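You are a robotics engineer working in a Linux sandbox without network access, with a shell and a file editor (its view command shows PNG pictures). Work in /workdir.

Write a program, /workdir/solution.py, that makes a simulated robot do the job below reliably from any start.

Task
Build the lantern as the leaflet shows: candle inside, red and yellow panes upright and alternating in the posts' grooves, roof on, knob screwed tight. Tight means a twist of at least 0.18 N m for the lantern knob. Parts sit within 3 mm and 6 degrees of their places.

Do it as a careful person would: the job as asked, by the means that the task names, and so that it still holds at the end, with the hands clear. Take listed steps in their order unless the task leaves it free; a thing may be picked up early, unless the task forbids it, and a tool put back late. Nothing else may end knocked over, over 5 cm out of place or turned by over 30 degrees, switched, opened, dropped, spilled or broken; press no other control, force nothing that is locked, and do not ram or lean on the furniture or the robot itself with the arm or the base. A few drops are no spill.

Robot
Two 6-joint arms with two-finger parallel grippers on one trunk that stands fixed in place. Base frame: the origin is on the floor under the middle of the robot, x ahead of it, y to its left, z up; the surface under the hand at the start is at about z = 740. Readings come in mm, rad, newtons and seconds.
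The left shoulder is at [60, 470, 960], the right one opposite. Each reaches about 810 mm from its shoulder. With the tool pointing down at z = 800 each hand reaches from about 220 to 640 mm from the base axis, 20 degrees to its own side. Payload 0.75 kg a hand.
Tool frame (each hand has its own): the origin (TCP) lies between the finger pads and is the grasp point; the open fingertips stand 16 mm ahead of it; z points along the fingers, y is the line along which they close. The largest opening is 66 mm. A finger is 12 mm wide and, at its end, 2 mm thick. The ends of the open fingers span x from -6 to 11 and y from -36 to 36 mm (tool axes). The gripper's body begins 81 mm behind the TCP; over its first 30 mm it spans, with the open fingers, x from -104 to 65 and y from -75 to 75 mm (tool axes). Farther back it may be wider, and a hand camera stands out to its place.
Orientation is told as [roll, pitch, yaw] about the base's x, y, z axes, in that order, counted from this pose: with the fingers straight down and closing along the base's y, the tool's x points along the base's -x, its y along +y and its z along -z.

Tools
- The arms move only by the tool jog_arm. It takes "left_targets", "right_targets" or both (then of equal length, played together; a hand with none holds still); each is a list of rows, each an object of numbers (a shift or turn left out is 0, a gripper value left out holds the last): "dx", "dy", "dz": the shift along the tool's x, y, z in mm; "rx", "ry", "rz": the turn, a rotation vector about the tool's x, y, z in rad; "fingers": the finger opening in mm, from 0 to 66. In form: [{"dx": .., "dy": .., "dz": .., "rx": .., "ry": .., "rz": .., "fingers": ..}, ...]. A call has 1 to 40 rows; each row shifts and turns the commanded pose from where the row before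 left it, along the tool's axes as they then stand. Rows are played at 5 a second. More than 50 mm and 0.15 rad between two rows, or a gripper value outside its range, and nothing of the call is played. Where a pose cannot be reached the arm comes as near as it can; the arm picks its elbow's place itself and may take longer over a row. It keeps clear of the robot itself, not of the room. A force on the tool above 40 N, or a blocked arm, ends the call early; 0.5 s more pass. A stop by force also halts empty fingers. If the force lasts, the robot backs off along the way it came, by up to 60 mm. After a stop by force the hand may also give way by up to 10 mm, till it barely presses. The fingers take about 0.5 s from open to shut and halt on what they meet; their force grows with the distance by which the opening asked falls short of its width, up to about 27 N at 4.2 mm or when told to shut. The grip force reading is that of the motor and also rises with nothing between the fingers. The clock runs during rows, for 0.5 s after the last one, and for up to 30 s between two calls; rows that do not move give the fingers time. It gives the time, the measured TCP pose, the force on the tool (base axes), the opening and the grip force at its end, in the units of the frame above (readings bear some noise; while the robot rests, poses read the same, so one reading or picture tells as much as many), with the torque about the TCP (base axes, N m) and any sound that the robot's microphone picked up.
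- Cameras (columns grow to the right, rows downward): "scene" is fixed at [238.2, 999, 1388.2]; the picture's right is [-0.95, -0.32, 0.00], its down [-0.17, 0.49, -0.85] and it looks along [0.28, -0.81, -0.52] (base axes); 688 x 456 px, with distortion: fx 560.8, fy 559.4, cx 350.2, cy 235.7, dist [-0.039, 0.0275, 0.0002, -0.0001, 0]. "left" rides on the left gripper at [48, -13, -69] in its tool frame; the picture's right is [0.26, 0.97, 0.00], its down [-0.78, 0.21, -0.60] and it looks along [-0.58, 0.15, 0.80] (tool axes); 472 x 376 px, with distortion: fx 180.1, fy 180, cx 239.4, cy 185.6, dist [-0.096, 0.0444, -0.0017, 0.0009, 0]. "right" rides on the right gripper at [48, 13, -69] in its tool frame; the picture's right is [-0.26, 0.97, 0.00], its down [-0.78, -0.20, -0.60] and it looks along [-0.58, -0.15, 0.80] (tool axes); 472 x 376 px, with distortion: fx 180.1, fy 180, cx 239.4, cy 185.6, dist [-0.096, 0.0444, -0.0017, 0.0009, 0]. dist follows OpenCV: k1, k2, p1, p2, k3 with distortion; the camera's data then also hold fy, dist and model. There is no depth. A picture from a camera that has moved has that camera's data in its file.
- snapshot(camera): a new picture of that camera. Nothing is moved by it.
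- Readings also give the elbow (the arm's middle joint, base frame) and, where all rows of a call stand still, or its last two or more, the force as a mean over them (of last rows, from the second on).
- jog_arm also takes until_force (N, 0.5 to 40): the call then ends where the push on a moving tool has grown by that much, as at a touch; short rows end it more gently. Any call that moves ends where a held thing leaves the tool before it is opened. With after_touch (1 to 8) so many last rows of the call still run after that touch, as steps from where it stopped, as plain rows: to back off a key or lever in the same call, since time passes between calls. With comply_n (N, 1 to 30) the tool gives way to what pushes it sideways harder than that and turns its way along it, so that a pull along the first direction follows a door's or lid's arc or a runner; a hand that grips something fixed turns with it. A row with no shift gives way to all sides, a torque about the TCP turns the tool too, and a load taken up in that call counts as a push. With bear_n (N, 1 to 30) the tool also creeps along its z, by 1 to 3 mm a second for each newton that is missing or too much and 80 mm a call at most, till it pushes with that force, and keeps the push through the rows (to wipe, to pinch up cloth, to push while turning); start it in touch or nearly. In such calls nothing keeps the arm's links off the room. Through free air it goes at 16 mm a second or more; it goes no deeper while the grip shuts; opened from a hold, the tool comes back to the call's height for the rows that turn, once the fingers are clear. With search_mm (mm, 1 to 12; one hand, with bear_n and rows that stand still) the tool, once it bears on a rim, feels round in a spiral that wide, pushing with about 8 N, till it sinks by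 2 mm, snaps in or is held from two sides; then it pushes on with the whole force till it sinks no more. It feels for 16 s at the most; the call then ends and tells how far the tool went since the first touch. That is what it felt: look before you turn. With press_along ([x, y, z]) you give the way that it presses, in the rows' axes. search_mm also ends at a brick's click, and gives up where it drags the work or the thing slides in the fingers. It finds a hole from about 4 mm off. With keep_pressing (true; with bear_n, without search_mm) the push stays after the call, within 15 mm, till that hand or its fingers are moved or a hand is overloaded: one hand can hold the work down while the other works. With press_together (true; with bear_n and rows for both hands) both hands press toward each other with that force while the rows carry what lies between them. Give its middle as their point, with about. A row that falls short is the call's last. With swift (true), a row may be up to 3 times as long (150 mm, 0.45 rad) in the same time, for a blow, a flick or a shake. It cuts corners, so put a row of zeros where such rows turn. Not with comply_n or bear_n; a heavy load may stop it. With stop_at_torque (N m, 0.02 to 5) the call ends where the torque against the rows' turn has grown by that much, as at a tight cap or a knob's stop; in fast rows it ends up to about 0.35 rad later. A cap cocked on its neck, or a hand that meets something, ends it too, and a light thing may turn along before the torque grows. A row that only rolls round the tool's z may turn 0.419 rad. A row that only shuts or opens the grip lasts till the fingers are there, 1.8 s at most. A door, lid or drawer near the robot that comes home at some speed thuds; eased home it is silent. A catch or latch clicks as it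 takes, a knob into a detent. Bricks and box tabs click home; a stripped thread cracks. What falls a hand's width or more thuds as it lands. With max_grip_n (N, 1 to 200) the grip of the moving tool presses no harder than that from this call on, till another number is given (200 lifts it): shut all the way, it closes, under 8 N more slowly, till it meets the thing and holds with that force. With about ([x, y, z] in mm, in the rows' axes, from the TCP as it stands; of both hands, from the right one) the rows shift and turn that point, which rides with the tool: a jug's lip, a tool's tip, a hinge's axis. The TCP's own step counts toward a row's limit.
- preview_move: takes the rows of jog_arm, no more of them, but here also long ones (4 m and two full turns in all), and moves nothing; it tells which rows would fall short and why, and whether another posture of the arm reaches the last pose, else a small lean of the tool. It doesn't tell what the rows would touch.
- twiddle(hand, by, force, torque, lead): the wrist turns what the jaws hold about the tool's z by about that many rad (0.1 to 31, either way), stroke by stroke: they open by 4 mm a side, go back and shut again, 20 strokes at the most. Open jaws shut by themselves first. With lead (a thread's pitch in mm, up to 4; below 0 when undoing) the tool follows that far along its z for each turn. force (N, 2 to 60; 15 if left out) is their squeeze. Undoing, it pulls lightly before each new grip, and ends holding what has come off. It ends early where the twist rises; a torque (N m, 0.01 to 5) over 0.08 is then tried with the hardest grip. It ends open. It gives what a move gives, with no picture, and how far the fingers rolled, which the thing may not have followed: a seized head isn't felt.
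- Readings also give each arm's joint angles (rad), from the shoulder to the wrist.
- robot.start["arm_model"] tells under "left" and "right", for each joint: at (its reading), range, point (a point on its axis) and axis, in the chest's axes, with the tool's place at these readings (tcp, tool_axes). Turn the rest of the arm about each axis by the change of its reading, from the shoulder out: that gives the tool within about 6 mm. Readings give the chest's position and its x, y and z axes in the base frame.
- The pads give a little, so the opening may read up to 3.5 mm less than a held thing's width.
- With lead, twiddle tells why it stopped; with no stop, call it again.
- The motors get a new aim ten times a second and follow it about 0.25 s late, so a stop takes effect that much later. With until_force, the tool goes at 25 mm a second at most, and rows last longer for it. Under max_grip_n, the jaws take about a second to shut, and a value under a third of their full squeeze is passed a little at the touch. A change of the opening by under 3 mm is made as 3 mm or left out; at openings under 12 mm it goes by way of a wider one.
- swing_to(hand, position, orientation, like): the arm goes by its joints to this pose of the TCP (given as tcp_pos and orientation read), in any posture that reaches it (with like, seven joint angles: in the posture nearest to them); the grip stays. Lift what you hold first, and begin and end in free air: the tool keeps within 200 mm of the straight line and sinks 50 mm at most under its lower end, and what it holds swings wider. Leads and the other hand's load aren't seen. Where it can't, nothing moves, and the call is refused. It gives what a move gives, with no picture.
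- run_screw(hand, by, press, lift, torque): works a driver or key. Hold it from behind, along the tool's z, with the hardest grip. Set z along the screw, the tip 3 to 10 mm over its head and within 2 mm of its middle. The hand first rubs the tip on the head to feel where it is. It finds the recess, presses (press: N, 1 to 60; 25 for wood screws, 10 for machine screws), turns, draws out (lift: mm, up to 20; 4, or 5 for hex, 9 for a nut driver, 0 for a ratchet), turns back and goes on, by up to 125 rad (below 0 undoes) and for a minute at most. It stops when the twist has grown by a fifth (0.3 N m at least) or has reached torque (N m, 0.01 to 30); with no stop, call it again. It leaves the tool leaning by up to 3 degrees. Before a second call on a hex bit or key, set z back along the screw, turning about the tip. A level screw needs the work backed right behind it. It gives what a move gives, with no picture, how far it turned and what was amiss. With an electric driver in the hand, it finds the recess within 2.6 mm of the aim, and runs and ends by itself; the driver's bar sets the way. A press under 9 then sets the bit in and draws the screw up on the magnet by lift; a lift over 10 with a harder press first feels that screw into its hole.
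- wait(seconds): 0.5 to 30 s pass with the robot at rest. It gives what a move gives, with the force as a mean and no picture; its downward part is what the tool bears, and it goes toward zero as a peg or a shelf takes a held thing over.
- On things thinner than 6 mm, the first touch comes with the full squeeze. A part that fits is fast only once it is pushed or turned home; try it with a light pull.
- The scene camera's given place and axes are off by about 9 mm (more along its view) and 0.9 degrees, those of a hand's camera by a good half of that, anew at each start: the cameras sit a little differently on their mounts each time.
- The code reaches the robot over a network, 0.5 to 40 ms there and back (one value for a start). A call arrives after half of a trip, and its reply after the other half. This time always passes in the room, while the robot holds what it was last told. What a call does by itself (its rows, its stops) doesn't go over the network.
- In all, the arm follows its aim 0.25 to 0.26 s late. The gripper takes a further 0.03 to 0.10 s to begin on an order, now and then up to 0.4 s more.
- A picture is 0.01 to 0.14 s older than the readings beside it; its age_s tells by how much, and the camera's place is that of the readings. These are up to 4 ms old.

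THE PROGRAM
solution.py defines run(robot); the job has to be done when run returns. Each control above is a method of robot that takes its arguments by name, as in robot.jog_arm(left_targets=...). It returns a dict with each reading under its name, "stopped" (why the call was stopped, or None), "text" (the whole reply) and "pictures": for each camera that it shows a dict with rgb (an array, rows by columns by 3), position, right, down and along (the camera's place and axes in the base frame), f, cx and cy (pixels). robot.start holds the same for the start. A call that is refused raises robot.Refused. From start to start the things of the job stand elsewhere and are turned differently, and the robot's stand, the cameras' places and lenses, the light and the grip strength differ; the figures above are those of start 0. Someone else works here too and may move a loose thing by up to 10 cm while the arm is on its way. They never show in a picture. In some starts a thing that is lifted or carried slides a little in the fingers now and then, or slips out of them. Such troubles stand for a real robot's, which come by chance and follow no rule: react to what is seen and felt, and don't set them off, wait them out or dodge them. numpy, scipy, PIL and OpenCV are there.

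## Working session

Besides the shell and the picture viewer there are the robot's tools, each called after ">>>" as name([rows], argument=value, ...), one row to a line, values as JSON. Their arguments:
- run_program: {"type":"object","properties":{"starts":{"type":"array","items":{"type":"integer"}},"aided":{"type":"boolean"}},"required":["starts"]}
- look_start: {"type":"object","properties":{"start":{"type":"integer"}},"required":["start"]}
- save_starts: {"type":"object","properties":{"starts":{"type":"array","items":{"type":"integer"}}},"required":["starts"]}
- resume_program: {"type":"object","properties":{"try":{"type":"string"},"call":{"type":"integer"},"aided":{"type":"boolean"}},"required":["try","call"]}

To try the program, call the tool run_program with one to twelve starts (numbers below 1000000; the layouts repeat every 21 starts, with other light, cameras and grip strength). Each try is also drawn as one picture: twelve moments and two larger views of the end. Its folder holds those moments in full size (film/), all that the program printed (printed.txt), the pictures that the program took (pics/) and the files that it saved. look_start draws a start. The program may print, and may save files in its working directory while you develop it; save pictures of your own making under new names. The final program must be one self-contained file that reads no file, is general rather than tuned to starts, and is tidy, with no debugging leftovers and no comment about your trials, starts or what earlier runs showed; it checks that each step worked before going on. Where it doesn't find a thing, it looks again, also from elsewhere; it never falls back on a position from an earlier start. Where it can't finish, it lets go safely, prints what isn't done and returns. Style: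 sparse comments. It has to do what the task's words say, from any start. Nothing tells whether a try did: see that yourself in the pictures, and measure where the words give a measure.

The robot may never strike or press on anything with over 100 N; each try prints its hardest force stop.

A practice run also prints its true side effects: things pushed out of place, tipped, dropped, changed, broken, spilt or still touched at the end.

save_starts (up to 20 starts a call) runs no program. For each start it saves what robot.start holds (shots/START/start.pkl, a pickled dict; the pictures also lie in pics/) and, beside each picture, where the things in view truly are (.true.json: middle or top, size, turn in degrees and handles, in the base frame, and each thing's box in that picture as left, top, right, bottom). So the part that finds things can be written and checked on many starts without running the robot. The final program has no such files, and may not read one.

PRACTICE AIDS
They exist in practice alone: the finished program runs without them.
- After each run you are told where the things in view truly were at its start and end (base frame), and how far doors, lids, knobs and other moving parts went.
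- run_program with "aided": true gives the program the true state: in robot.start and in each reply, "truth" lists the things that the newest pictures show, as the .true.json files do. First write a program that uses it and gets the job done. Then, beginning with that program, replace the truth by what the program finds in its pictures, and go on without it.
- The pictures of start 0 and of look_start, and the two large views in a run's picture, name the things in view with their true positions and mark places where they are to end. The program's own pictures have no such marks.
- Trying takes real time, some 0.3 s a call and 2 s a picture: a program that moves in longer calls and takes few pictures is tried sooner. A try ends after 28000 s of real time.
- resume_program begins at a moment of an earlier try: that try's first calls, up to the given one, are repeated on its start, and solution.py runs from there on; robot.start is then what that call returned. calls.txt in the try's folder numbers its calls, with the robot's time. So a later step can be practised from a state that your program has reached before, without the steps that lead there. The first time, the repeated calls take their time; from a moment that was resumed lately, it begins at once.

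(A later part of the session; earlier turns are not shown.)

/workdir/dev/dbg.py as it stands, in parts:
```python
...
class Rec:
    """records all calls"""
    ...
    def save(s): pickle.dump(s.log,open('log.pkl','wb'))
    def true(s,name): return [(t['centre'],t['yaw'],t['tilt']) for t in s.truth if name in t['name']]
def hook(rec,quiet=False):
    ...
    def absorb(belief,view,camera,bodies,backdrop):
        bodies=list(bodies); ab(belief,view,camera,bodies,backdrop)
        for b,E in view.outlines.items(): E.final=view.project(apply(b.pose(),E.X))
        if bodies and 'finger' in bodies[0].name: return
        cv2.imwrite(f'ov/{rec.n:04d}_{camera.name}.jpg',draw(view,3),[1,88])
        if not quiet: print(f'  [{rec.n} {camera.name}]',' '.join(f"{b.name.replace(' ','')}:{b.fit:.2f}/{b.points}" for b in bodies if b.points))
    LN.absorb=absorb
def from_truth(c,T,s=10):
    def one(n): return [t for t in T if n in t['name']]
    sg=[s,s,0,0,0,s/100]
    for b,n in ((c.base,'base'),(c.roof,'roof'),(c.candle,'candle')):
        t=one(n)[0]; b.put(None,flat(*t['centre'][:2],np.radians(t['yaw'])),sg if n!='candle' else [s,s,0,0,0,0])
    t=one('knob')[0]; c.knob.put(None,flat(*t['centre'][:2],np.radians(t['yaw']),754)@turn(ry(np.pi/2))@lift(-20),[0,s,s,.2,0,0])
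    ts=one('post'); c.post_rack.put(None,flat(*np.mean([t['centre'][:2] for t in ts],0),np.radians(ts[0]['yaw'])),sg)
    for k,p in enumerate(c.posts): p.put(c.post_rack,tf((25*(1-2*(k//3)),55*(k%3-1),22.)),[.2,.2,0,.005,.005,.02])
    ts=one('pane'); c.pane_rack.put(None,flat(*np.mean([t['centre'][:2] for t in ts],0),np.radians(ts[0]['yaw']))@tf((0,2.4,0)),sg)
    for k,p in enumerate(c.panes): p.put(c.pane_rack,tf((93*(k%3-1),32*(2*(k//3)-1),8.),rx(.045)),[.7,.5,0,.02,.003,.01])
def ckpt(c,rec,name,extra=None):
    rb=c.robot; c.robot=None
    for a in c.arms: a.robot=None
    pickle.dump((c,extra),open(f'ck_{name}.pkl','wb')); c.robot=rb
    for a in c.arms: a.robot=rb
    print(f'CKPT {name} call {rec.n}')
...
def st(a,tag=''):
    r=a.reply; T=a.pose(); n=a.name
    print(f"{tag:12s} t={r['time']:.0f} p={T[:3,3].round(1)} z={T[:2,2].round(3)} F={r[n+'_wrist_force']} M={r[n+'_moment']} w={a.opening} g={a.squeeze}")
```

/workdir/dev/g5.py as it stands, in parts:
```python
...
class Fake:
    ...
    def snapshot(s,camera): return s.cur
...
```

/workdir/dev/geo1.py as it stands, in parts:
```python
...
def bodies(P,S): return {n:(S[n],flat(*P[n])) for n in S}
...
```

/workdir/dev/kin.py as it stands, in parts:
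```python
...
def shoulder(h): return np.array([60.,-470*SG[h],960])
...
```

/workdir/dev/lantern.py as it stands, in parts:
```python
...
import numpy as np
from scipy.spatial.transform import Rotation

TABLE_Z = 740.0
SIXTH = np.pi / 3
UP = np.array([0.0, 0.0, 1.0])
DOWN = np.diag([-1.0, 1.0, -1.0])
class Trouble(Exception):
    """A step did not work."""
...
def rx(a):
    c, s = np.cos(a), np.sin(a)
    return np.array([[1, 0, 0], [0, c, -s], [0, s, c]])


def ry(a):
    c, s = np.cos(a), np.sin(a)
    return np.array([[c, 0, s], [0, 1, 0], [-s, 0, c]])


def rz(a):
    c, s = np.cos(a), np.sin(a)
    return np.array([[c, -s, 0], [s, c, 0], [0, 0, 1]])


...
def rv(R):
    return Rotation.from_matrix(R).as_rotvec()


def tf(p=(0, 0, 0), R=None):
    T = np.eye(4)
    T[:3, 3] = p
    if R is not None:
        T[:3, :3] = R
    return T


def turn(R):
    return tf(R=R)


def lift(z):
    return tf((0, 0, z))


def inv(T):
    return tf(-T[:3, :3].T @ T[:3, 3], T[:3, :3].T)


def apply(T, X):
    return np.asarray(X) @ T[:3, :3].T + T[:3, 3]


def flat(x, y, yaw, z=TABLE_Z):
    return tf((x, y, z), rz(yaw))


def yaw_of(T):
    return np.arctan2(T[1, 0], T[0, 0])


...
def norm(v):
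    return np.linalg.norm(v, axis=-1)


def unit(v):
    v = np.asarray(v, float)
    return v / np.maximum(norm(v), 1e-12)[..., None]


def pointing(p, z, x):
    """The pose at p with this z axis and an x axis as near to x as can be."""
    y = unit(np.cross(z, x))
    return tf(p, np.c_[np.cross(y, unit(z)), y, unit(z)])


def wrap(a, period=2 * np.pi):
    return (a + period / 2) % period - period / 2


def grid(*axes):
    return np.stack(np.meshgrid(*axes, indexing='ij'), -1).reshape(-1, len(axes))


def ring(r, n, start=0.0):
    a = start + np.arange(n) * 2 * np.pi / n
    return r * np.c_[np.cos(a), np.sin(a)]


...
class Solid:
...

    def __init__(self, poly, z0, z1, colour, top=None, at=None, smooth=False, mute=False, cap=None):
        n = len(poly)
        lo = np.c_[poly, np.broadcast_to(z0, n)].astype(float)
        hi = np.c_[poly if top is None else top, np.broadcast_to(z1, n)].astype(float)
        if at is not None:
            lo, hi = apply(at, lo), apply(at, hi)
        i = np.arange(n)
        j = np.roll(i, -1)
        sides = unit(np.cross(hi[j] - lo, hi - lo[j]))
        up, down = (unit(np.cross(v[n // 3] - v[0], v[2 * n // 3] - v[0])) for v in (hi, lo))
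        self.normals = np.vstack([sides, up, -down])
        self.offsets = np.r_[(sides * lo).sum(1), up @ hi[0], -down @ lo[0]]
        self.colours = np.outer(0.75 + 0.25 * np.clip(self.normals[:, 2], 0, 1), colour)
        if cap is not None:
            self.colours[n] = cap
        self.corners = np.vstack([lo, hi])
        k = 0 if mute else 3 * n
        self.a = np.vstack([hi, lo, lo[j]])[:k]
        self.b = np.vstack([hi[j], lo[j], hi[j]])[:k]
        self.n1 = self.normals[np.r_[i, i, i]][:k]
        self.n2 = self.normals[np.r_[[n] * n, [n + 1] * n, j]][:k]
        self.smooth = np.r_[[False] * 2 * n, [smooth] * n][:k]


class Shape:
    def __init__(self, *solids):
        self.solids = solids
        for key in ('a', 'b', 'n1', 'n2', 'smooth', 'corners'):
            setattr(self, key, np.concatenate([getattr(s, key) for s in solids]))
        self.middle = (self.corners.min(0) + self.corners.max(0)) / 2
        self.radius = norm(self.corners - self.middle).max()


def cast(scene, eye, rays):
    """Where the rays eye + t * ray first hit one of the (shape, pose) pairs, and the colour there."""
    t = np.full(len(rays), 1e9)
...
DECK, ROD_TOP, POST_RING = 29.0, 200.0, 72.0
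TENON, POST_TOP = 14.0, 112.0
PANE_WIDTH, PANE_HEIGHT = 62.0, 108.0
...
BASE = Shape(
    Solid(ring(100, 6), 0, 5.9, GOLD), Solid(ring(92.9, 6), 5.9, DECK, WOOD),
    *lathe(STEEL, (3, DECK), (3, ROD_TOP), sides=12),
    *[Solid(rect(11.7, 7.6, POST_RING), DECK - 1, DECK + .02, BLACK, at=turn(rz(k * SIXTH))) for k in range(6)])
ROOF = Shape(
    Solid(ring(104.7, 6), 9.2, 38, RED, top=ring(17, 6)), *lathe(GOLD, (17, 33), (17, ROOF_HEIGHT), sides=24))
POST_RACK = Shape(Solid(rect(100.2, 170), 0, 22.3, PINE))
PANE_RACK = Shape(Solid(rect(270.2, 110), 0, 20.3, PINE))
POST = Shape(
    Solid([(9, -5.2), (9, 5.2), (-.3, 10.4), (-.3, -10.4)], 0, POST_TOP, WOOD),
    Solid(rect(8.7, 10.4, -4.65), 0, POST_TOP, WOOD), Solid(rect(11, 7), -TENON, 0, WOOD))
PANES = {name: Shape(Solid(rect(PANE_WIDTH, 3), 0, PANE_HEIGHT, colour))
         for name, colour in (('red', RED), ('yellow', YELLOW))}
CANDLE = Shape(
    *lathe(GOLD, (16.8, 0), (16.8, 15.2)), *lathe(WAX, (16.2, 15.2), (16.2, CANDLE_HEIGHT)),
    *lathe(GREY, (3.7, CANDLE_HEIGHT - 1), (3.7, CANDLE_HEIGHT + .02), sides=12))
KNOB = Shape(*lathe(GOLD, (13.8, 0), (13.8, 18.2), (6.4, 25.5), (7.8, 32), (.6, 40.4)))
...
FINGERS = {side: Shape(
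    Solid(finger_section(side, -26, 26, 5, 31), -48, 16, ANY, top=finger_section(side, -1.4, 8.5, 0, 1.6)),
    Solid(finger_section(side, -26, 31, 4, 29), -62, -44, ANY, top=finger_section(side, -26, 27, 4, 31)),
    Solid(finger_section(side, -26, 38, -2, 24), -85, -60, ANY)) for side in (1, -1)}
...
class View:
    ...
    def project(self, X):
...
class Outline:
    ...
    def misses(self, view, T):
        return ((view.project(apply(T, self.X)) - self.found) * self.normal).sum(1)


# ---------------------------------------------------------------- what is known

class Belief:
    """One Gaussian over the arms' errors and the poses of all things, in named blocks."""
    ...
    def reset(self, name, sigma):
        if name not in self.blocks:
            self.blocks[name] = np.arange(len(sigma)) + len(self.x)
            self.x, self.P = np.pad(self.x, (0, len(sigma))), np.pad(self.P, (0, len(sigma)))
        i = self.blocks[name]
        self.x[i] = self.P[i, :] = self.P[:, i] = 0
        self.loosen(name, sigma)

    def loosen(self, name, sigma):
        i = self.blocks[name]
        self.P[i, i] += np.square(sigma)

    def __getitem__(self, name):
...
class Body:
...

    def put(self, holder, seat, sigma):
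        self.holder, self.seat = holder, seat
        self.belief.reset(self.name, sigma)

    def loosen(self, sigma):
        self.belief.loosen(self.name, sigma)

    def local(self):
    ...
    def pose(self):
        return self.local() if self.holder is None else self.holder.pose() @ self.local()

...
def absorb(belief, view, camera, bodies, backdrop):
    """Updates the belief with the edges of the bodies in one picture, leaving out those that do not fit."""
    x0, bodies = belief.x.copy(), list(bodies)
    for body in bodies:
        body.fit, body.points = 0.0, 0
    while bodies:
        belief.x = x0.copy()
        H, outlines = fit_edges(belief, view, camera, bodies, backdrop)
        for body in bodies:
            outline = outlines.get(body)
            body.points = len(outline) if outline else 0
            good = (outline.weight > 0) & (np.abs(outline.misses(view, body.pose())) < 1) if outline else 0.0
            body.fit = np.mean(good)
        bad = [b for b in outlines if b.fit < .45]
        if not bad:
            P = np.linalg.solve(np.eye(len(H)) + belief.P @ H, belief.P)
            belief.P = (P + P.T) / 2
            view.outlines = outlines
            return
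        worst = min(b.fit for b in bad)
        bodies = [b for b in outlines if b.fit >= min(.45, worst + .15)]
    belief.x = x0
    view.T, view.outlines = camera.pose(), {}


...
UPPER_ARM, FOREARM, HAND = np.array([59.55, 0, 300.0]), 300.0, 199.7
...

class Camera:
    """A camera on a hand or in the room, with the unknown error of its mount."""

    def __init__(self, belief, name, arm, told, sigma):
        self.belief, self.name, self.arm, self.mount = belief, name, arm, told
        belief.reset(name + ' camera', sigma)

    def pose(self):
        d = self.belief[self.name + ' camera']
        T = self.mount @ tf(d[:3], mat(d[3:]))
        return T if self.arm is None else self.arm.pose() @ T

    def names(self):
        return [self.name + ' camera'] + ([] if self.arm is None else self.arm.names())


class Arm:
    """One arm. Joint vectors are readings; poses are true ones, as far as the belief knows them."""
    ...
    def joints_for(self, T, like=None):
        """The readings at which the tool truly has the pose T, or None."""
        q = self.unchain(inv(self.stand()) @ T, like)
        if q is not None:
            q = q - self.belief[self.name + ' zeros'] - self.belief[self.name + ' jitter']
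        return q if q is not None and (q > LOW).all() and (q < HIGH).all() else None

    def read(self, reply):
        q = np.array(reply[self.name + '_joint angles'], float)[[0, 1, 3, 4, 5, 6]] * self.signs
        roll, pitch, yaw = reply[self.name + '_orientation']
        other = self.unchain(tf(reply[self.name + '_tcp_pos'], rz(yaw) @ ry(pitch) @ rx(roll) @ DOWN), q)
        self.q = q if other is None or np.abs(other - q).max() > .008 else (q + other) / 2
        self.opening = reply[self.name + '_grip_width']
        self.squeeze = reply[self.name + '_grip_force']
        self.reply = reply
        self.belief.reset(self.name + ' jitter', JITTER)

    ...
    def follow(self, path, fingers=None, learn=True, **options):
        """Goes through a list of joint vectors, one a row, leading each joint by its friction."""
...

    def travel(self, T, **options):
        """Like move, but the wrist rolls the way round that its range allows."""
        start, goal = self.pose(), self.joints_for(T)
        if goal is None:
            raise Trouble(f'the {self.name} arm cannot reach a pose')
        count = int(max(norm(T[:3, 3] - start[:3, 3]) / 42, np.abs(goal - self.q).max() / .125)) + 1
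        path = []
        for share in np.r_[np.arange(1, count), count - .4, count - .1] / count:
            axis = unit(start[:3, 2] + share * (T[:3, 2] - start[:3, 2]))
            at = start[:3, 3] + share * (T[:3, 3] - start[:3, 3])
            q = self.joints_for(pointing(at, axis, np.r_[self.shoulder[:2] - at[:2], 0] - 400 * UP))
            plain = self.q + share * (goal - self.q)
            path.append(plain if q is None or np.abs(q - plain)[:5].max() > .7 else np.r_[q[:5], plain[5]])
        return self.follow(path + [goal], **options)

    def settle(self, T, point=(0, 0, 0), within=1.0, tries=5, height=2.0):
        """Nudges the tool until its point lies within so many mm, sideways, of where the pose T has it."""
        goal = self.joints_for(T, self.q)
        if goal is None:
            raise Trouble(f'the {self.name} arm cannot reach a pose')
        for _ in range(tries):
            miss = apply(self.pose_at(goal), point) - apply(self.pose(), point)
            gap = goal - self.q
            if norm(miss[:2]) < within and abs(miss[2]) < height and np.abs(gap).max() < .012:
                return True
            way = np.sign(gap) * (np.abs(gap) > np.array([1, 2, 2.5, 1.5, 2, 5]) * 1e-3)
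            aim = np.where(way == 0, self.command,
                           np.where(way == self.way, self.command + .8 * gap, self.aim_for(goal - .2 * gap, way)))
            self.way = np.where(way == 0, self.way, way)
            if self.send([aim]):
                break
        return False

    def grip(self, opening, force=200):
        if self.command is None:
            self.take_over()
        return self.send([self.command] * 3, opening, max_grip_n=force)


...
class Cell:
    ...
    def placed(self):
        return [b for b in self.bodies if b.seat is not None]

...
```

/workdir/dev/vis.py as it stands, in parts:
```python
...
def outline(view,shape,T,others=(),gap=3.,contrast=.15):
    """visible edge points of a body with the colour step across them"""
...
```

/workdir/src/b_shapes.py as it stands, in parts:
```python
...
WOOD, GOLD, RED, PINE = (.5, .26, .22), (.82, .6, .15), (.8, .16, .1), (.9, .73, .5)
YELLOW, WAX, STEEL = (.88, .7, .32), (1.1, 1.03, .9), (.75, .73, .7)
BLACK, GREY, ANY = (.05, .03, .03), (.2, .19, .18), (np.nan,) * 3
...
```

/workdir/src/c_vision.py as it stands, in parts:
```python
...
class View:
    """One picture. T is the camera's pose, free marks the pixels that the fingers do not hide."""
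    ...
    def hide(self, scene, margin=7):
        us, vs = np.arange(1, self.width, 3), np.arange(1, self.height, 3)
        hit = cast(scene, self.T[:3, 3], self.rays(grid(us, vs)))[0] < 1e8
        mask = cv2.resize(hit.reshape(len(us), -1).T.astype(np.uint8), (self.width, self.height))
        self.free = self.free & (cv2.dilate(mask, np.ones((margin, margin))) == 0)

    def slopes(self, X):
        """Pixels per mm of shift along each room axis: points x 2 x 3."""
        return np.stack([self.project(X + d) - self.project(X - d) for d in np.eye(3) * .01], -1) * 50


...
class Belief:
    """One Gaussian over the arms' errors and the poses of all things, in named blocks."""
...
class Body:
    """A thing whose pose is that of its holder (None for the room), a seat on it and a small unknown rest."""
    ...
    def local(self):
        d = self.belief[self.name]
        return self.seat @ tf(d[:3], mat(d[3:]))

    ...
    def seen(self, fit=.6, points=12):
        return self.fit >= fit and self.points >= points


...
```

```bash
cd /workdir; python3 - <<'E'
s=open('src/a_geom.py').read()
s=s.replace('''        self.colours = np.outer(0.75 + 0.25 * np.clip(self.normals[:, 2], 0, 1), colour)
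        if cap is not None:
            self.colours[n] = cap
''','''        light = np.full(n + 2, .85) if smooth else .75 + .25 * np.clip(self.normals[:, 2], 0, 1)
        self.colours = np.outer(light, colour)
''').replace(", mute=False, cap=None)",", mute=False)")
s=s.replace('''        self.radius = norm(self.corners - self.middle).max()
''','''        self.radius = norm(self.corners - self.middle).max()
        along = [np.linspace(a, b, int(norm(b - a) / 9) + 2) for a, b in zip(self.a, self.b)]
        points = np.vstack([self.corners, *along])
        self.points = points[np.unique(np.round(points / 5), axis=0, return_index=True)[1]]
''')
i=s.index('def pointing'); j=s.index('def wrap(')
s=s[:i]+'''def leaning(p, heading, tilt, roll=0.0):
    """A tool pose. Without roll the fingers close level; a tilt above 0 puts the camera low."""
    return tf(p, rz(heading) @ rx(roll) @ ry(-tilt) @ DOWN)


def lean_of(T):
    heading, roll = np.arctan2(-T[0, 1], T[1, 1]), np.arcsin(np.clip(T[2, 1], -1, 1))
    z = T[:3, 2] @ rz(heading) @ rx(roll)
    return heading, np.arctan2(z[0], -z[2]), roll


def circle(n):
    return np.arange(n) * 2 * np.pi / n


'''+s[j:]
s=s.replace("    a = start + np.arange(n) * 2 * np.pi / n\n    return r * np.c_[np.cos(a), np.sin(a)]","    return r * np.c_[np.cos(circle(n)), np.sin(circle(n))]").replace("def ring(r, n, start=0.0)","def ring(r, n)")
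open('src/a_geom.py','w').write(s)

s=open('src/b_shapes.py').read()
s=s.replace("YELLOW, WAX, STEEL = (.88, .7, .32), (1.1, 1.03, .9), (.75, .73, .7)","YELLOW, WAX, STEEL = (1.05, .85, .42), (1.1, 1.04, .93), (.7, .68, .65)")
open('src/b_shapes.py','w').write(s)

s=open('src/c_vision.py').read()
s=s.replace('''    def loosen(self, name, sigma):
        i = self.blocks[name]
        self.P[i, i] += np.square(sigma)
''','''    def loosen(self, name, sigma, basis=None):
        i = self.blocks[name]
        root = np.diag(sigma) if basis is None else basis * sigma
        self.P[np.ix_(i, i)] += root @ root.T
''')
s=s.replace('''    def put(self, holder, seat, sigma):
        self.holder, self.seat = holder, seat
        self.belief.reset(self.name, sigma)

    def loosen(self, sigma):
        self.belief.loosen(self.name, sigma)
''','''    def put(self, holder, seat, sigma=np.zeros(6)):
        self.holder, self.seat = holder, seat
        self.belief.reset(self.name, sigma)

    def loosen(self, sigma, frame):
        """Adds doubt along and about the axes of a frame in the room."""
        F = inv(self.pose()) @ frame
        R = F[:3, :3]
        self.belief.loosen(self.name, sigma, np.block([[R, np.cross(F[:3, 3], R.T).T], [np.zeros((3, 3)), R]]))

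    def middle(self):
        return apply(self.pose(), self.shape.middle)

    def root(self):
        """The body that bears this one and is itself in a hand or on the table."""
        return self.holder.root() if isinstance(self.holder, Body) else self
''')
s=s.replace('''            good = (outline.weight > 0) & (np.abs(outline.misses(view, body.pose())) < 1) if outline else 0.0
            body.fit = np.mean(good)
''','''            body.fit = outline.fit(view, body.pose()) if outline else 0.0
''')
s=s.replace('''        return ((view.project(apply(T, self.X)) - self.found) * self.normal).sum(1)
''','''        return ((view.project(apply(T, self.X)) - self.found) * self.normal).sum(1)

    def fit(self, view, T):
        good = (self.weight > 0) & (np.abs(self.misses(view, T)) < 1)
        return np.average(good, weights=np.minimum(norm(self.step), .5) * np.where(self.clean, 1, .4))
''')
open('src/c_vision.py','w').write(s)

s=open('src/d_arm.py').read()
i=s.index('    def travel('); j=s.index('    def settle(')
s=s[:i]+s[j:]
s=s.replace('''

class Camera:''','''PINCH = np.array([3.5, 0, 10])


def balls(lo, hi, r):
    """Rows of x, y, z and radius that fill a box."""
    counts = np.ceil((np.subtract(hi, lo) - 2 * r) / (1.4 * r) - .01).astype(int) + 1
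    X = grid(*[np.linspace(a + r, b - r, n) if n > 1 else [(a + b) / 2] for a, b, n in zip(lo, hi, counts)])
    return np.c_[X, np.full(len(X), r)]


def finger_balls(z):
    x0, x1, y0, y1 = (np.interp(z, (-85, -48, -14, 16), v) for v in (
        (-26, -26, -12, -1.4), (36, 26, 14.4, 8.5), (0, 5, 3, 0), (26, 31, 14.8, 2.4)))
    r = (y1 - y0) / 2
    return [(x, y0 + r, z, r) for x in np.linspace(x0 + r, x1 - r, 3)]


FINGER_BALLS = np.vstack([finger_balls(z) for z in (14.5, 9, 2, -7, -18, -31, -46, -66)])
HAND_BALLS = np.vstack([
    balls((-31, -78, -103), (38, 78, -78), 12.5), balls((-36, -30, -205), (33, 30, -100), 30),
    balls((-109, -27, -138), (-50, 27, -78), 14), balls((34, -26, -90), (68, 26, -59), 12), (0, 0, -HAND, 48)])


class Camera:''')
s=s.replace('''    def read(self, reply):''','''    def balls(self, q, T, opening, load=()):
        """The arm as balls in the room, with the points of a load given in the tool's frame."""
        finger = FINGER_BALLS + [0, opening / 2, 0, 0]
        B = np.vstack([finger, finger * [1, -1, 1, 1], HAND_BALLS, np.c_[np.reshape(load, (-1, 3)), np.zeros(len(load))]])
        elbow = self.shoulder + rz(q[0]) @ ry(q[1]) @ UPPER_ARM
        links = np.vstack([np.linspace(self.shoulder, elbow, 6), np.linspace(elbow, apply(T, (0, 0, -HAND)), 8)[1:-1]])
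        return np.vstack([np.c_[apply(T, B[:, :3]), B[:, 3]], np.c_[links, np.full(len(links), 45)]])

    def read(self, reply):''')
open('src/d_arm.py','w').write(s)
E
git mv 2>/dev/null; mv src/e_cell.py src/f_cell.py
cat > src/e_space.py <<'E'
# ---------------------------------------------------------------- keeping clear

def strain(q):
    """How awkward a posture is: stretched out, or near a wrist's limit or dead point."""
    if q is None or q[2] < .48 or not .3 < q[4] < 2.0 or abs(q[3]) > 2.4 or abs(q[5]) > 2.82 or q[2] > 2.75:
        return np.inf
    return (max(.95 - q[2], 0) / .3) ** 2 + (max(.7 - q[4], 0) / .3) ** 2 + (q[3] / 1.8) ** 2 + (q[5] / 4) ** 2


class Space:
    """The things round one arm, as they stand now."""

    def __init__(self, cell, arm, ignore=(), alone=False):
        self.arm = arm
        planes = [(UP[None], np.array([TABLE_Z])), (np.array([[-1, 0, 0], UP]), np.array([-cell.wall(), 1150]))]
        self.load = np.zeros((0, 3))
        for body in cell.placed():
            T = body.pose()
            if body.root().holder is arm:
                self.load = np.vstack([self.load, apply(inv(arm.pose()) @ T, body.shape.points)])
            elif body not in ignore:
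                for solid in body.shape.solids:
                    normals = solid.normals @ T[:3, :3].T
                    planes.append((normals, solid.offsets + normals @ T[:3, 3]))
        self.normals, self.offsets = (np.concatenate(v) for v in zip(*planes))
        self.starts = np.cumsum([0] + [len(offsets) for _, offsets in planes[:-1]])
        other = cell.other(arm)
        self.other = None if alone else other.balls(other.q, other.pose(), other.opening)

    def gaps(self, B):
        gaps = np.maximum.reduceat(self.normals @ B[:, :3].T - self.offsets[:, None], self.starts).min(0)
        if self.other is not None:
            gaps = np.minimum(gaps, (cdist(B[:, :3], self.other[:, :3]) - self.other[:, 3]).min(1))
        return gaps - B[:, 3]

    def cost(self, poses, opening):
        """How hard it is for the hand to pass through these poses in turn."""
        postures = []
        for T in poses:
            postures.append(self.arm.joints_for(T))
            if strain(postures[-1]) == np.inf or np.abs(postures[-1] - postures[-2:][0]).max() > 1.2:
                return np.inf
        room = np.inf
        for q, T in zip(postures, poses):
            B = self.arm.balls(q, T, opening)
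            gaps = self.gaps(B)
            if gaps.min() < .5:
                return np.inf
            room = min(room, gaps[B[:, 3] > 8].min())
        return max(map(strain, postures)) + (max(14 - room, 0) / 9) ** 2

    def trace(self, stations, opening, ends):
        """The joint vectors along a way, a row apart and slower near things; None if it is not free."""
        path, last = [], self.arm.q
        for a, b in zip(stations, stations[1:]):
            d = np.abs(b - a)
            length = norm(d[:3]) + 230 * norm(d[4:]) + d[3] * (110 + HAND * max(abs(np.sin(v[4])) for v in (a, b)))
            share = 0.0
            while share < 1 and length > .5:
                T = station_pose(a + share * (b - a))
                q = self.arm.joints_for(T)
                if q is None or q[4] < .15 or np.abs(q - last).max() > .55:
                    return None
                B = self.arm.balls(q, T, opening, self.load)
                gap = self.gaps(B).min()
                gone = [norm(B[:, :3] - end[:, :3]).max() for end, _ in ends]
                if gap < min(14, *[room - 1.5 + .15 * far for (_, room), far in zip(ends, gone)]):
                    return None
                path.append(q)
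                last = q
                share += min(np.clip(min(.8 * gap, 8 + .5 * gone[1]), 7, 44) / length, .13 / (norm(d[3:]) + 1e-9))
        return path[1:]

    def route(self, goal, opening, level=False):
        """A free way to the goal. If it is to be level, the tool keeps its tilt."""
        arm, final = self.arm, self.arm.joints_for(goal)
        if final is None:
            raise Trouble(f'the {arm.name} arm cannot reach a pose')
        ends = [arm.balls(q, T, opening, self.load) for q, T in ((arm.q, arm.pose()), (final, goal))]
        ends = [(B, self.gaps(B).min()) for B in ends]
        a, b = station(arm.pose()), station(goal)
        b[3] = a[3] + min(wrap(b[3] - a[3]) + np.array([-2, 0, 2]) * np.pi,
                          key=lambda spin: abs(spin + (final - arm.q) @ [-1, 0, 0, .5, 0, 1]))
        rng = np.random.default_rng(0)
        for attempt in range(150):
            rise = (0, 25, 60, 110, 170, 230)[attempt % 6]
            height = max(a[2], b[2]) + rise
            first, last = (self.raised(a, height), self.raised(b, height)[::-1]) if attempt else ([], [])
            if attempt >= 6:
                middle = np.array([first[-1], last[0]])
                middle[:, :2] += rng.normal(0, 70, (2, 2)) * (attempt >= 12)
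                middle[:, 3] += rng.normal(0, .5, 2) * (attempt >= 24)
                if not level:
                    middle[:, 4:] = 0
                first += [self.raised(v, height)[-1] for v in middle]
            path = self.trace([a, *first, *last, b], opening, ends)
            if path is not None and np.abs(final - ([arm.q] + path)[-1]).max() < .4:
                return path + [final]
        raise Trouble(f'the {arm.name} arm finds no free way')

    def raised(self, s, height):
        """Straight up as far as the arm reaches, then on up and inward."""
        out = s[:2] - self.arm.shoulder[:2]
        top = self.arm.shoulder[2] + np.sqrt(max(585 ** 2 - out @ out, 0))
        reach = np.sqrt(max(585 ** 2 - (height - self.arm.shoulder[2]) ** 2, 1))
        return [np.r_[s[:2], max(s[2], min(height, top)), s[3:]],
                np.r_[s[:2] - out * max(1 - reach / norm(out), 0), height, s[3:]]]


def station(T):
    """A tool pose as the wrist's place and three angles."""
    return np.r_[apply(T, (0, 0, -HAND)), lean_of(T)]


def station_pose(s):
    return leaning(s[:3], *s[3:]) @ lift(HAND)
E
sed -i 's/^from scipy.spatial.transform import Rotation/from scipy.spatial.distance import cdist\nfrom scipy.spatial.transform import Rotation/' src/a_geom.py
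cat > dev/build.py <<'E'
import glob,re,sys
def build(final=False):
    s='\n\n'.join(open(f).read() for f in sorted(glob.glob('/workdir/src/*.py')))
    if final: s=''.join(l for l in s.splitlines(True) if not l.rstrip().endswith('#dev'))
    return s
if __name__=='__main__':
    open('/workdir/dev/lantern.py','w').write(build())
    if 'final' in sys.argv: open('/workdir/solution.py','w').write(build(True))
E
```

```text
(no output)
```

```bash
cd /workdir; python3 dev/build.py; cd dev; python3 - <<'E'
from dbg import *
def hold(p,h,t): return leaning(p,h,t)@tf(-PINCH)
def B(T,o):
    f=FINGER_BALLS+[0,o/2,0,0]; b=np.vstack([f,f*[1,-1,1,1],HAND_BALLS]); return np.c_[apply(T,b[:,:3]),b[:,3]]
print(len(HAND_BALLS),len(FINGER_BALLS),[len(s.points) for s in (BASE,ROOF,POST,PANES['red'],CANDLE,KNOB)])
for tr,zr in ((60,60),(60,70),(70,70),(75,70),(80,72),(90,80),(-60,80)):
    R=B(hold((-20,0,zr),0 if tr>0 else np.pi,np.radians(tr)),3); row=[]
    for h,t in ((0,0),(0,-10),(0,-20),(0,-30),(np.pi,0),(np.pi,15),(np.pi,30),(np.pi,40)):
        L=B(hold((4,0,94),h,np.radians(t)),18); D=cdist(R[:,:3],L[:,:3])-R[:,3:]-L[:,3]; row.append((round(D.min()),round(D[48:].min())))
    print(tr,zr,'lowest over rack',round((R[:,2]-R[:,3]).min()+8-20.3),row)
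E
```

```text
82 24 [408, 228, 136, 40, 164, 105]
60 60 lowest over rack 31 [(-8, -8), (1, 1), (16, 16), (27, 32), (-25, -25), (-12, -12), (18, 18), (27, 38)]
60 70 lowest over rack 41 [(-5, -5), (5, 5), (19, 19), (21, 34), (-25, -25), (-19, -19), (10, 10), (21, 33)]
70 70 lowest over rack 24 [(11, 11), (21, 24), (21, 39), (21, 55), (-25, -25), (-1, -1), (21, 34), (22, 57)]
75 70 lowest over rack 16 [(20, 20), (21, 34), (21, 49), (22, 66), (-23, -23), (11, 11), (22, 46), (22, 70)]
80 72 lowest over rack 10 [(19, 29), (19, 44), (19, 60), (20, 76), (-15, -15), (19, 22), (20, 58), (20, 81)]
90 80 lowest over rack 3 [(15, 48), (15, 62), (15, 79), (15, 96), (5, 5), (15, 42), (15, 78), (15, 100)]
-60 80 lowest over rack 19 [(-6, -6), (11, 11), (15, 27), (15, 44), (1, 1), (15, 23), (15, 48), (16, 65)]
```

```bash
cd /workdir; cat > src/f_cell.py <<'E'
# ---------------------------------------------------------------- the work place

ON_TABLE = np.array([1, 1, 0, 0, 0, .007])
IN_HAND = np.array([.8, .15, .8, .005, .02, .01])
SEATED = np.array([.2, .2, .2, .006, .006, .015])


class Cell:
    """The robot and everything on the table."""

    def __init__(self, robot):
        self.robot, self.belief = robot, Belief()
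        self.left, self.right = self.arms = [Arm(robot, self.belief, name) for name in ('left', 'right')]
        told = View(robot.start['pictures']['scene']).told
        self.scene = Camera(self.belief, 'scene', None, told, [7, 7, 12, .014, .014, .014])
        self.bodies, self.span = [], None
        self.base, self.roof = self.body('base', BASE), self.body('roof', ROOF)
        self.candle, self.knob = self.body('candle', CANDLE), self.body('knob', KNOB)
        self.post_rack, self.pane_rack = self.body('post rack', POST_RACK), self.body('pane rack', PANE_RACK)
        self.posts = [self.body(f'post {k}', POST) for k in range(6)]
        self.panes = [self.body(f'pane {k}', PANES['red' if k % 2 else 'yellow']) for k in range(6)]

    def body(self, name, shape):
        self.bodies.append(Body(self.belief, name, shape))
        return self.bodies[-1]

    def placed(self):
        return [b for b in self.bodies if b.seat is not None]

    def other(self, arm):
        return self.right if arm is self.left else self.left

    def held(self, arm):
        return next((b for b in self.bodies if b.holder is arm), None)

    def wall(self):
        """Behind the parts stand the leaflet and the stores."""
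        return 2000 if self.span is None else self.span[1, 0] + 60

    def picture(self, camera):
        view = View(self.robot.snapshot(camera=camera.name)['pictures'][camera.name])
        view.T = camera.pose()
        return view

    def mask_hands(self, view, camera):
        view.T = camera.pose()
        for arm in self.arms:
            if arm is camera.arm:
                view.hide([(FINGERS[side], arm.pose() @ tf((0, side * arm.opening / 2, 0))) for side in (1, -1)])
            else:
                view.hide_balls(arm.balls(arm.q, arm.pose(), arm.opening))

    def find_fingers(self, arm, view):
        for side, tip in arm.tips.items():
            tip.put(arm, tf((0, side * arm.opening / 2, 0)), [0, .1, 0, 0, 0, 0])
        absorb(self.belief, view, arm.camera, arm.tips.values(), [])

    def look(self, arm, bodies=None, fingers=False):
        view = self.picture(arm.camera)
        if fingers:
            self.find_fingers(arm, view)
        self.mask_hands(view, arm.camera)
        self.belief.loosen(arm.name + ' zeros', [3e-4] * 6)
        absorb(self.belief, view, arm.camera, self.placed() if bodies is None else bodies, self.placed())
        return view

    def doubt(self, body, scale=1.0):
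        """Allows for the thing having shifted since it was last seen."""
        root = body.root()
        if root.holder is None:
            root.loosen(ON_TABLE * scale, tf(root.middle()))
        else:
            root.loosen(IN_HAND * scale, root.holder.pose() @ tf(PINCH))

    def sight(self, arm, *bodies):
        for body in bodies:
            self.doubt(body)
        return self.look(arm)

    def go(self, arm, T, opening=None, level=False):
        path = Space(self, arm).route(T, max(opening or 0, arm.opening), level)
        self.moved(arm, arm.follow(path, opening))

    def move(self, arm, T, step=15, **options):
        self.moved(arm, arm.move(T, step, **options))

    def moved(self, arm, stopped):
        if stopped:
            raise Trouble(f'the {arm.name} arm was stopped: {stopped}')
E
cat > src/g_skills.py <<'E'
# ---------------------------------------------------------------- taking and placing

class Hold:
    """A way to pinch a thing: the tool's pose in the thing's frame, and the widths that go with it."""

    def __init__(self, point, heading, tilt, width, opening, cost=0.0, frame=np.eye(4)):
        self.pose = frame @ leaning(point, heading, np.radians(tilt)) @ tf(-PINCH)
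        self.tilt, self.width, self.opening, self.cost = tilt, width, opening, cost


def round_holds(height, width, opening, tilts):
    return [Hold((0, 0, height), heading, tilt, width, opening, cost)
            for tilt, cost in tilts.items() for heading in circle(24)]


BASE_HOLDS = round_holds(ROD_TOP - 26, 6, 36, {-45: 0, -60: .3, -30: .3, -75: 1, 45: 1.5, 60: 2, 75: 2.5})
CANDLE_HOLDS = round_holds(53, 32, 54, {-60: 0, 60: .3, 72: .6})
ROOF_HOLDS = round_holds(47, 34, 56, {0: 0, -15: .4, 15: .4, -30: 1, 30: 1, -40: 2, 40: 2})
POST_HOLDS = [Hold((0, 0, POST_TOP - 18), np.pi / 2 + k * SIXTH, tilt, 18, 32, (tilt / 25) ** 2 + (k % 3 > 0))
              for k in range(6) for tilt in (0, -15, 15, -30, 30)]
PANE_EDGE_HOLDS = [Hold((-19, 0, height), 0, tilt, 3, 22, cost)
                   for tilt, height, cost in ((78, 72, 0), (70, 70, .5), (85, 78, .5), (62, 64, 1))]
PANE_TOP_HOLDS = [Hold((3, 0, PANE_HEIGHT - 16), heading, tilt, 3, 20, cost) for heading, tilt, cost in (
    (0, 0, 0), (0, -12, 0), (0, -25, .6), (0, -38, 1.5), (np.pi, 22, .6), (np.pi, 35, 1.2))]
FLIP = turn(rz(np.pi))


def post_seat(k):
    return turn(rz(k * SIXTH)) @ tf((POST_RING, 0, DECK))


def pane_seat(k):
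    return turn(rz((k + .5) * SIXTH)) @ tf((POST_RING * np.cos(SIXTH / 2), 0, DECK), rz(np.pi / 2))


class Hands(Cell):
    def cost_to_take(self, space, body, hold, rise=25):
        G = body.pose() @ hold.pose
        return hold.cost + space.cost([G @ lift(-50), G @ lift(-22), G, lift(rise) @ G], hold.opening)

    def cost_to_place(self, space, T, hold, entry):
        G = T @ hold.pose
        return space.cost([lift(entry + 20) @ G, lift(entry / 2) @ G, G, G @ lift(-35)], hold.width + 12)

    def choose(self, arm, body, holds, targets, entry=10):
        """The easiest hold with the easiest of the (cost, pose) targets: cost, hold and the target's number."""
        before = Space(self, arm, alone=True)
        after = Space(self, arm, [b for b in self.bodies if body in (b, b.root())], alone=True)
        best = (np.inf, None, None)
        order = np.argsort([cost for cost, _ in targets])
        for first, k in sorted((self.cost_to_take(before, body, hold), k) for k, hold in enumerate(holds)):
            for i in order:
                cost, T = targets[i]
                if first + cost >= best[0]:
                    break
                total = first + cost + self.cost_to_place(after, T, holds[k], entry)
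                if total < best[0]:
                    best = (total, holds[k], i)
        print('choose', arm.name, body.name, np.round(best[0], 1), best[1] and best[1].tilt, best[2])  #dev
        return best

    def take(self, arm, body, hold, force=200):
        def back(distance):
            return body.pose() @ hold.pose @ lift(-distance)

        self.go(arm, back(50), hold.opening)
        self.sight(arm, body)
        self.move(arm, back(24))
        self.sight(arm, body)
        self.move(arm, back(0), 9)
        arm.settle(back(0), PINCH, 1.2)
        st(arm, 'at ' + body.name, back(0))  #dev
        arm.grip(0, force)
        st(arm, 'shut', back(0))  #dev
        if not hold.width - 4.5 < arm.opening < hold.width + 3:
            raise Trouble(f'the fingers did not close on the {body.name}')
        off = inv(hold.pose @ tf(PINCH)) @ inv(body.pose()) @ arm.pose() @ tf(PINCH)
        off = tf(off[:3, 3] * [1, 0, 1], ry(rv(off[:3, :3])[1]))
        body.put(arm, inv(hold.pose @ tf(PINCH) @ off @ tf(-PINCH)))
        self.doubt(body)

    def let_go(self, arm, holder=None, seat=None, sigma=SEATED, back=35):
        body = self.held(arm)
        if holder is None:
            body.put(None, body.pose() if seat is None else seat)
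            self.doubt(body, 2)
        else:
            body.put(holder, seat, sigma)
        arm.grip(min(arm.opening + 14, 66))
        self.move(arm, arm.pose() @ lift(-back), 12)

    def insert(self, arm, seat, entry, tip=(0, 0, 0), level=False, shifts=((0, 0),)):
        """Lowers the held part into its seat in the base; it begins to engage at the height entry."""
        body = self.held(arm)

        def tool(height, shift=(0, 0)):
            return self.base.pose() @ seat @ tf((*shift, height)) @ inv(body.local())

        def height():
            return (inv(self.base.pose() @ seat) @ body.pose())[2, 3]

        self.go(arm, tool(entry + 20), level=level)
        for shift in shifts:
            self.sight(arm, body, self.base)
            self.move(arm, tool(entry + 5, shift), 6)
            self.sight(arm, body, self.base)
            arm.settle(tool(entry + 3, shift), apply(body.local(), tip), .8, 4, 1.5)
            sp(self, body, seat, tip, f'over {shift}')  #dev
            self.move(arm, tool(entry - 7, shift), 2.5, learn=False)
            sp(self, body, seat, tip, 'tried')  #dev
            if height() < entry - 4:
                break
            self.move(arm, tool(entry + 8, shift), 6, learn=False)
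        else:
            raise Trouble(f'the {body.name} does not go in')
        self.move(arm, tool(-4), 9, learn=False)
        sp(self, body, seat, tip, 'home')  #dev
        if height() > 2.5:
            raise Trouble(f'the {body.name} sticks')

    def meeting(self, pane, edge, top):
        """Where in the air both hands hold the pane most easily."""
        spaces = [Space(self, arm, [pane], alone=True) for arm in self.arms]
        options = []
        for x, y, heading in grid((340, 400), (-120, -40, 40, 120), np.radians((50, 70, 90, 110, 130))):
            T = flat(x, y, heading, 935)
            cost = sum(space.cost([T @ hold.pose @ lift(-50), T @ hold.pose], hold.opening)
                       for space, hold in zip(spaces, (top, edge)))
            options.append((cost + abs(x - 400) / 200 + abs(y - 60) / 400, T))
        return min(options, key=lambda option: option[0])[1]


def hands_clear(edge, top):
    A, B = (np.c_[apply(hold.pose, HAND_BALLS[:, :3]), HAND_BALLS[:, 3]] for hold in (edge, top))
    return (cdist(A[:, :3], B[:, :3]) - A[:, 3:] - B[:, 3]).min() > 20
E
python3 - <<'E'
s=open('src/c_vision.py').read()
s=s.replace('''    def slopes(self, X):''','''    def hide_balls(self, B):
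        mask = np.zeros(self.free.shape, np.uint8)
        depth = apply(inv(self.T), B[:, :3])[:, 2]
        for uv, z, r in zip(self.project(B[:, :3]), depth, B[:, 3]):
            if z > r and np.abs(uv).max() < 1500:
                cv2.circle(mask, tuple(np.round(uv).astype(int).tolist()), int(1.15 * r / z * self.f[0] + 3), 1, -1)
        self.free = self.free & (mask == 0)

    def slopes(self, X):''')
open('src/c_vision.py','w').write(s)
s=open('dev/dbg.py').read()
i=s.index('def from_truth'); j=s.index('def ckpt')
s=s[:i]+'''def from_truth(c,T,s=10):
    def one(n): return [t for t in T if n in t['name']]
    sg=[s,s,0,0,0,s/100]
    for b,n in ((c.base,'base'),(c.roof,'roof'),(c.candle,'candle')):
        t=one(n)[0]; b.put(None,flat(*t['centre'][:2],np.radians(t['yaw'])),sg if n!='candle' else [s,s,0,0,0,0])
    t=one('knob')[0]; c.knob.put(None,flat(*t['centre'][:2],np.radians(t['yaw']),754)@turn(ry(np.pi/2))@lift(-20),[0,s,s,.2,0,0])
    ts=one('post'); c.post_rack.put(None,flat(*np.mean([t['centre'][:2] for t in ts],0),np.radians(ts[0]['yaw'])),sg)
    for k,p in enumerate(c.posts): p.put(c.post_rack,tf((25*(1-2*(k//3)),55*(k%3-1),22.)),[.2,.2,0,.005,.005,.02])
    ts=one('pane'); c.pane_rack.put(None,flat(*np.mean([t['centre'][:2] for t in ts],0),np.radians(ts[0]['yaw']))@tf((0,2.8,0)),sg)
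    for k,p in enumerate(c.panes): p.put(c.pane_rack,tf((93*(k%3-1),32*(2*(k//3)-1),8.),rx(.052)),[.4,.3,0,.01,.002,.005])
    X=np.vstack([apply(b.pose(),b.shape.corners) for b in c.bodies])[:,:2]; c.span=np.array([X.min(0),X.max(0)])
'''+s[j:s.index('def st(')]+'''def st(a,tag='',goal=None):
    r=a.reply; T=a.pose(); n=a.name
    e='' if goal is None else (inv(goal)@T)[:3,3].round(1)
    print(f"{tag:12s} t={r['time']:.0f} p={T[:3,3].round(1)} err={e} F={r[n+'_wrist_force']} w={a.opening} g={a.squeeze}")
def sp(c,body,seat,tip,tag):
    D=inv(c.base.pose()@seat)@body.pose(); a=body.holder; r=a.reply
    print(f"   {tag:14s} t={r['time']:.0f} tip={(apply(D,tip)-tip).round(1)} rot={(rv(D[:3,:3])*57.3).round(1)} F={r[a.name+'_wrist_force']} w={a.opening} inhand={(c.belief[body.name]*[1,1,1,57,57,57]).round(1)} fit={body.fit:.2f}/{body.points}")
LN.st=st; LN.sp=sp
def near(rec,c,body):
    n=body.name.split()[0]; m=body.middle(); L=sorted(rec.true(n),key=lambda t:norm(t[0]-m)); print('   TRUE',body.name,L[:1],'est',m.round(1),round(np.degrees(yaw_of(body.pose()))))
def calibrate(c):
    big=[c.base,c.roof,c.post_rack,c.pane_rack]
    for a,R in ((c.left,c.post_rack),(c.right,c.pane_rack)):
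        p=R.pose()[:3,3]; d=p[:2]-a.shoulder[:2]; h=np.arctan2(d[1],d[0]); p=np.r_[a.shoulder[:2]+unit(d)*min(norm(d),430),1020]
        for i,(dh,t) in enumerate(((0,0),(-1.3*a.side,0),(-2.2*a.side,-.5),(1.2*a.side,-.3))):
            c.go(a,leaning(p,h+dh,t),40); c.look(a,big if i<2 else None,fingers=True)
        park(c,a)
def park(c,a): c.go(a,leaning((330,a.side*500,1050),0,0))
'''
open('dev/dbg.py','w').write(s)
E
python3 dev/build.py
cat > solution.py <<'E'
import sys; sys.path.insert(0,'/workdir/dev')
from dbg import *
def run(robot):
    rec=Rec(robot); hook(rec,True)
    try: go(rec)
    finally: rec.save()
def go(rec):
    c=Hands(rec); from_truth(c,rec.truth); a=c.left
    calibrate(c)
    B=lambda:c.base.pose()
    seats=[lift(DECK)@turn(rz(h)) for h in circle(24)]
    _,hold,i=c.choose(a,c.candle,CANDLE_HOLDS,[(0,B()@s) for s in seats],ROD_TOP-DECK)
    c.take(a,c.candle,hold); c.move(a,lift(25)@a.pose()); ckpt(c,rec,'candle',(seats[i],))
    try: c.insert(a,seats[i],ROD_TOP-DECK,shifts=[(4,0),(3,0),(2,0),(1,0),(0,0),(-1,0),(0,1.5),(0,-1.5)])
    finally: near(rec,c,c.candle)
    c.let_go(a,c.base,seats[i]); near(rec,c,c.candle); c.look(a)
    for n in range(6):
        free=[k for k in range(6) if not any(p.holder is c.base and np.allclose(p.seat,post_seat(k)) for p in c.posts)]
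        post=c.posts[n]
        _,hold,i=c.choose(a,post,POST_HOLDS,[(0,B()@post_seat(k)) for k in free],TENON)
        c.take(a,post,hold); c.move(a,lift(25)@a.pose(),8)
        sh=[[(4,0),(3,0),(2,0),(1,0)],[(0,4),(0,3),(0,2),(0,1)],[(-3,0),(-2,0),(-1,0)],[(0,-3),(0,-2),(0,-1)],[],[]][n]
        c.insert(a,post_seat(free[i]),TENON,(0,0,-TENON),shifts=sh+[(0,0),(-1,0),(0,1.5),(0,-1.5),(1,0)])
        c.let_go(a,c.base,post_seat(free[i])); c.look(a); near(rec,c,post)
    ckpt(c,rec,'posts')
E
```

```text
(no output)
```

>>> run_program(starts=[19], aided=true)

```text
start 19: the program crashed; ended at 41 s after 20 calls; force stops 0; side effects: none; picture: runs/011_start19/film.png
truly, at the start (base frame, mm): lantern base middle [465.0, 169.0, 840.0], turned 93.0 degrees; battery candle middle [532.0, -49.0, 775.0], turned -12.0 degrees; lantern post middle [413.0, 450.0, 811.0], turned 159.0 degrees; lantern post middle [393.0, 399.0, 811.0], turned 159.0 degrees; lantern post middle [373.0, 348.0, 811.0], turned 159.0 degrees; lantern post middle [460.0, 432.0, 811.0], turned 159.0 degrees; lantern post middle [440.0, 381.0, 811.0], turned 159.0 degrees; lantern post middle [420.0, 330.0, 811.0], turned 159.0 degrees; yellow lantern pane middle [390.0, -13.0, 802.0], turned -86.0 degrees; red lantern pane middle [396.0, -106.0, 802.0], turned -86.0 degrees; yellow lantern pane middle [402.0, -199.0, 802.0], turned -86.0 degrees; red lantern pane middle [454.0, -9.0, 802.0], turned -86.0 degrees; yellow lantern pane middle [460.0, -102.0, 802.0], turned -86.0 degrees; red lantern pane middle [466.0, -195.0, 802.0], turned -86.0 degrees; lantern roof middle [633.0, 482.0, 768.0], turned -87.0 degrees; lantern knob middle [591.0, -252.0, 754.0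], turned 122.0 degrees
truly, at the end (base frame, mm): lantern base middle [465.0, 169.0, 840.0], turned 93.0 degrees; battery candle middle [532.0, -49.0, 775.0], turned -12.0 degrees; lantern post middle [413.0, 450.0, 811.0], turned 159.0 degrees; lantern post middle [393.0, 399.0, 811.0], turned 159.0 degrees; lantern post middle [373.0, 348.0, 811.0], turned 159.0 degrees; lantern post middle [460.0, 432.0, 811.0], turned 159.0 degrees; lantern post middle [440.0, 381.0, 811.0], turned 159.0 degrees; lantern post middle [420.0, 330.0, 811.0], turned 159.0 degrees; yellow lantern pane middle [390.0, -13.0, 802.0], turned -86.0 degrees; red lantern pane middle [396.0, -106.0, 802.0], turned -86.0 degrees; yellow lantern pane middle [402.0, -199.0, 802.0], turned -86.0 degrees; red lantern pane middle [454.0, -9.0, 802.0], turned -86.0 degrees; yellow lantern pane middle [460.0, -102.0, 802.0], turned -86.0 degrees; red lantern pane middle [466.0, -195.0, 802.0], turned -86.0 degrees; lantern roof middle [633.0, 482.0, 768.0], turned -87.0 degrees; lantern knob middle [591.0, -252.0, 754.0], turned 122.0 degrees
choose left candle inf None None
Traceback (most recent call last):
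  File "solution.py", line 5, in run
    try: go(rec)
         ~~^^^^^
  File "solution.py", line 13, in go
    c.take(a,c.candle,hold); c.move(a,lift(25)@a.pose()); ckpt(c,rec,'candle',(seats[i],))
    ~~~~~~^^^^^^^^^^^^^^^^^
  File "/workdir/dev/lantern.py", line 1054, in take
    self.go(arm, back(50), hold.opening)
                 ~~~~^^^^
  File "/workdir/dev/lantern.py", line 1052, in back
    return body.pose() @ hold.pose @ lift(-distance)
                         ^^^^^^^^^
AttributeError: 'NoneType' object has no attribute 'pose'
```

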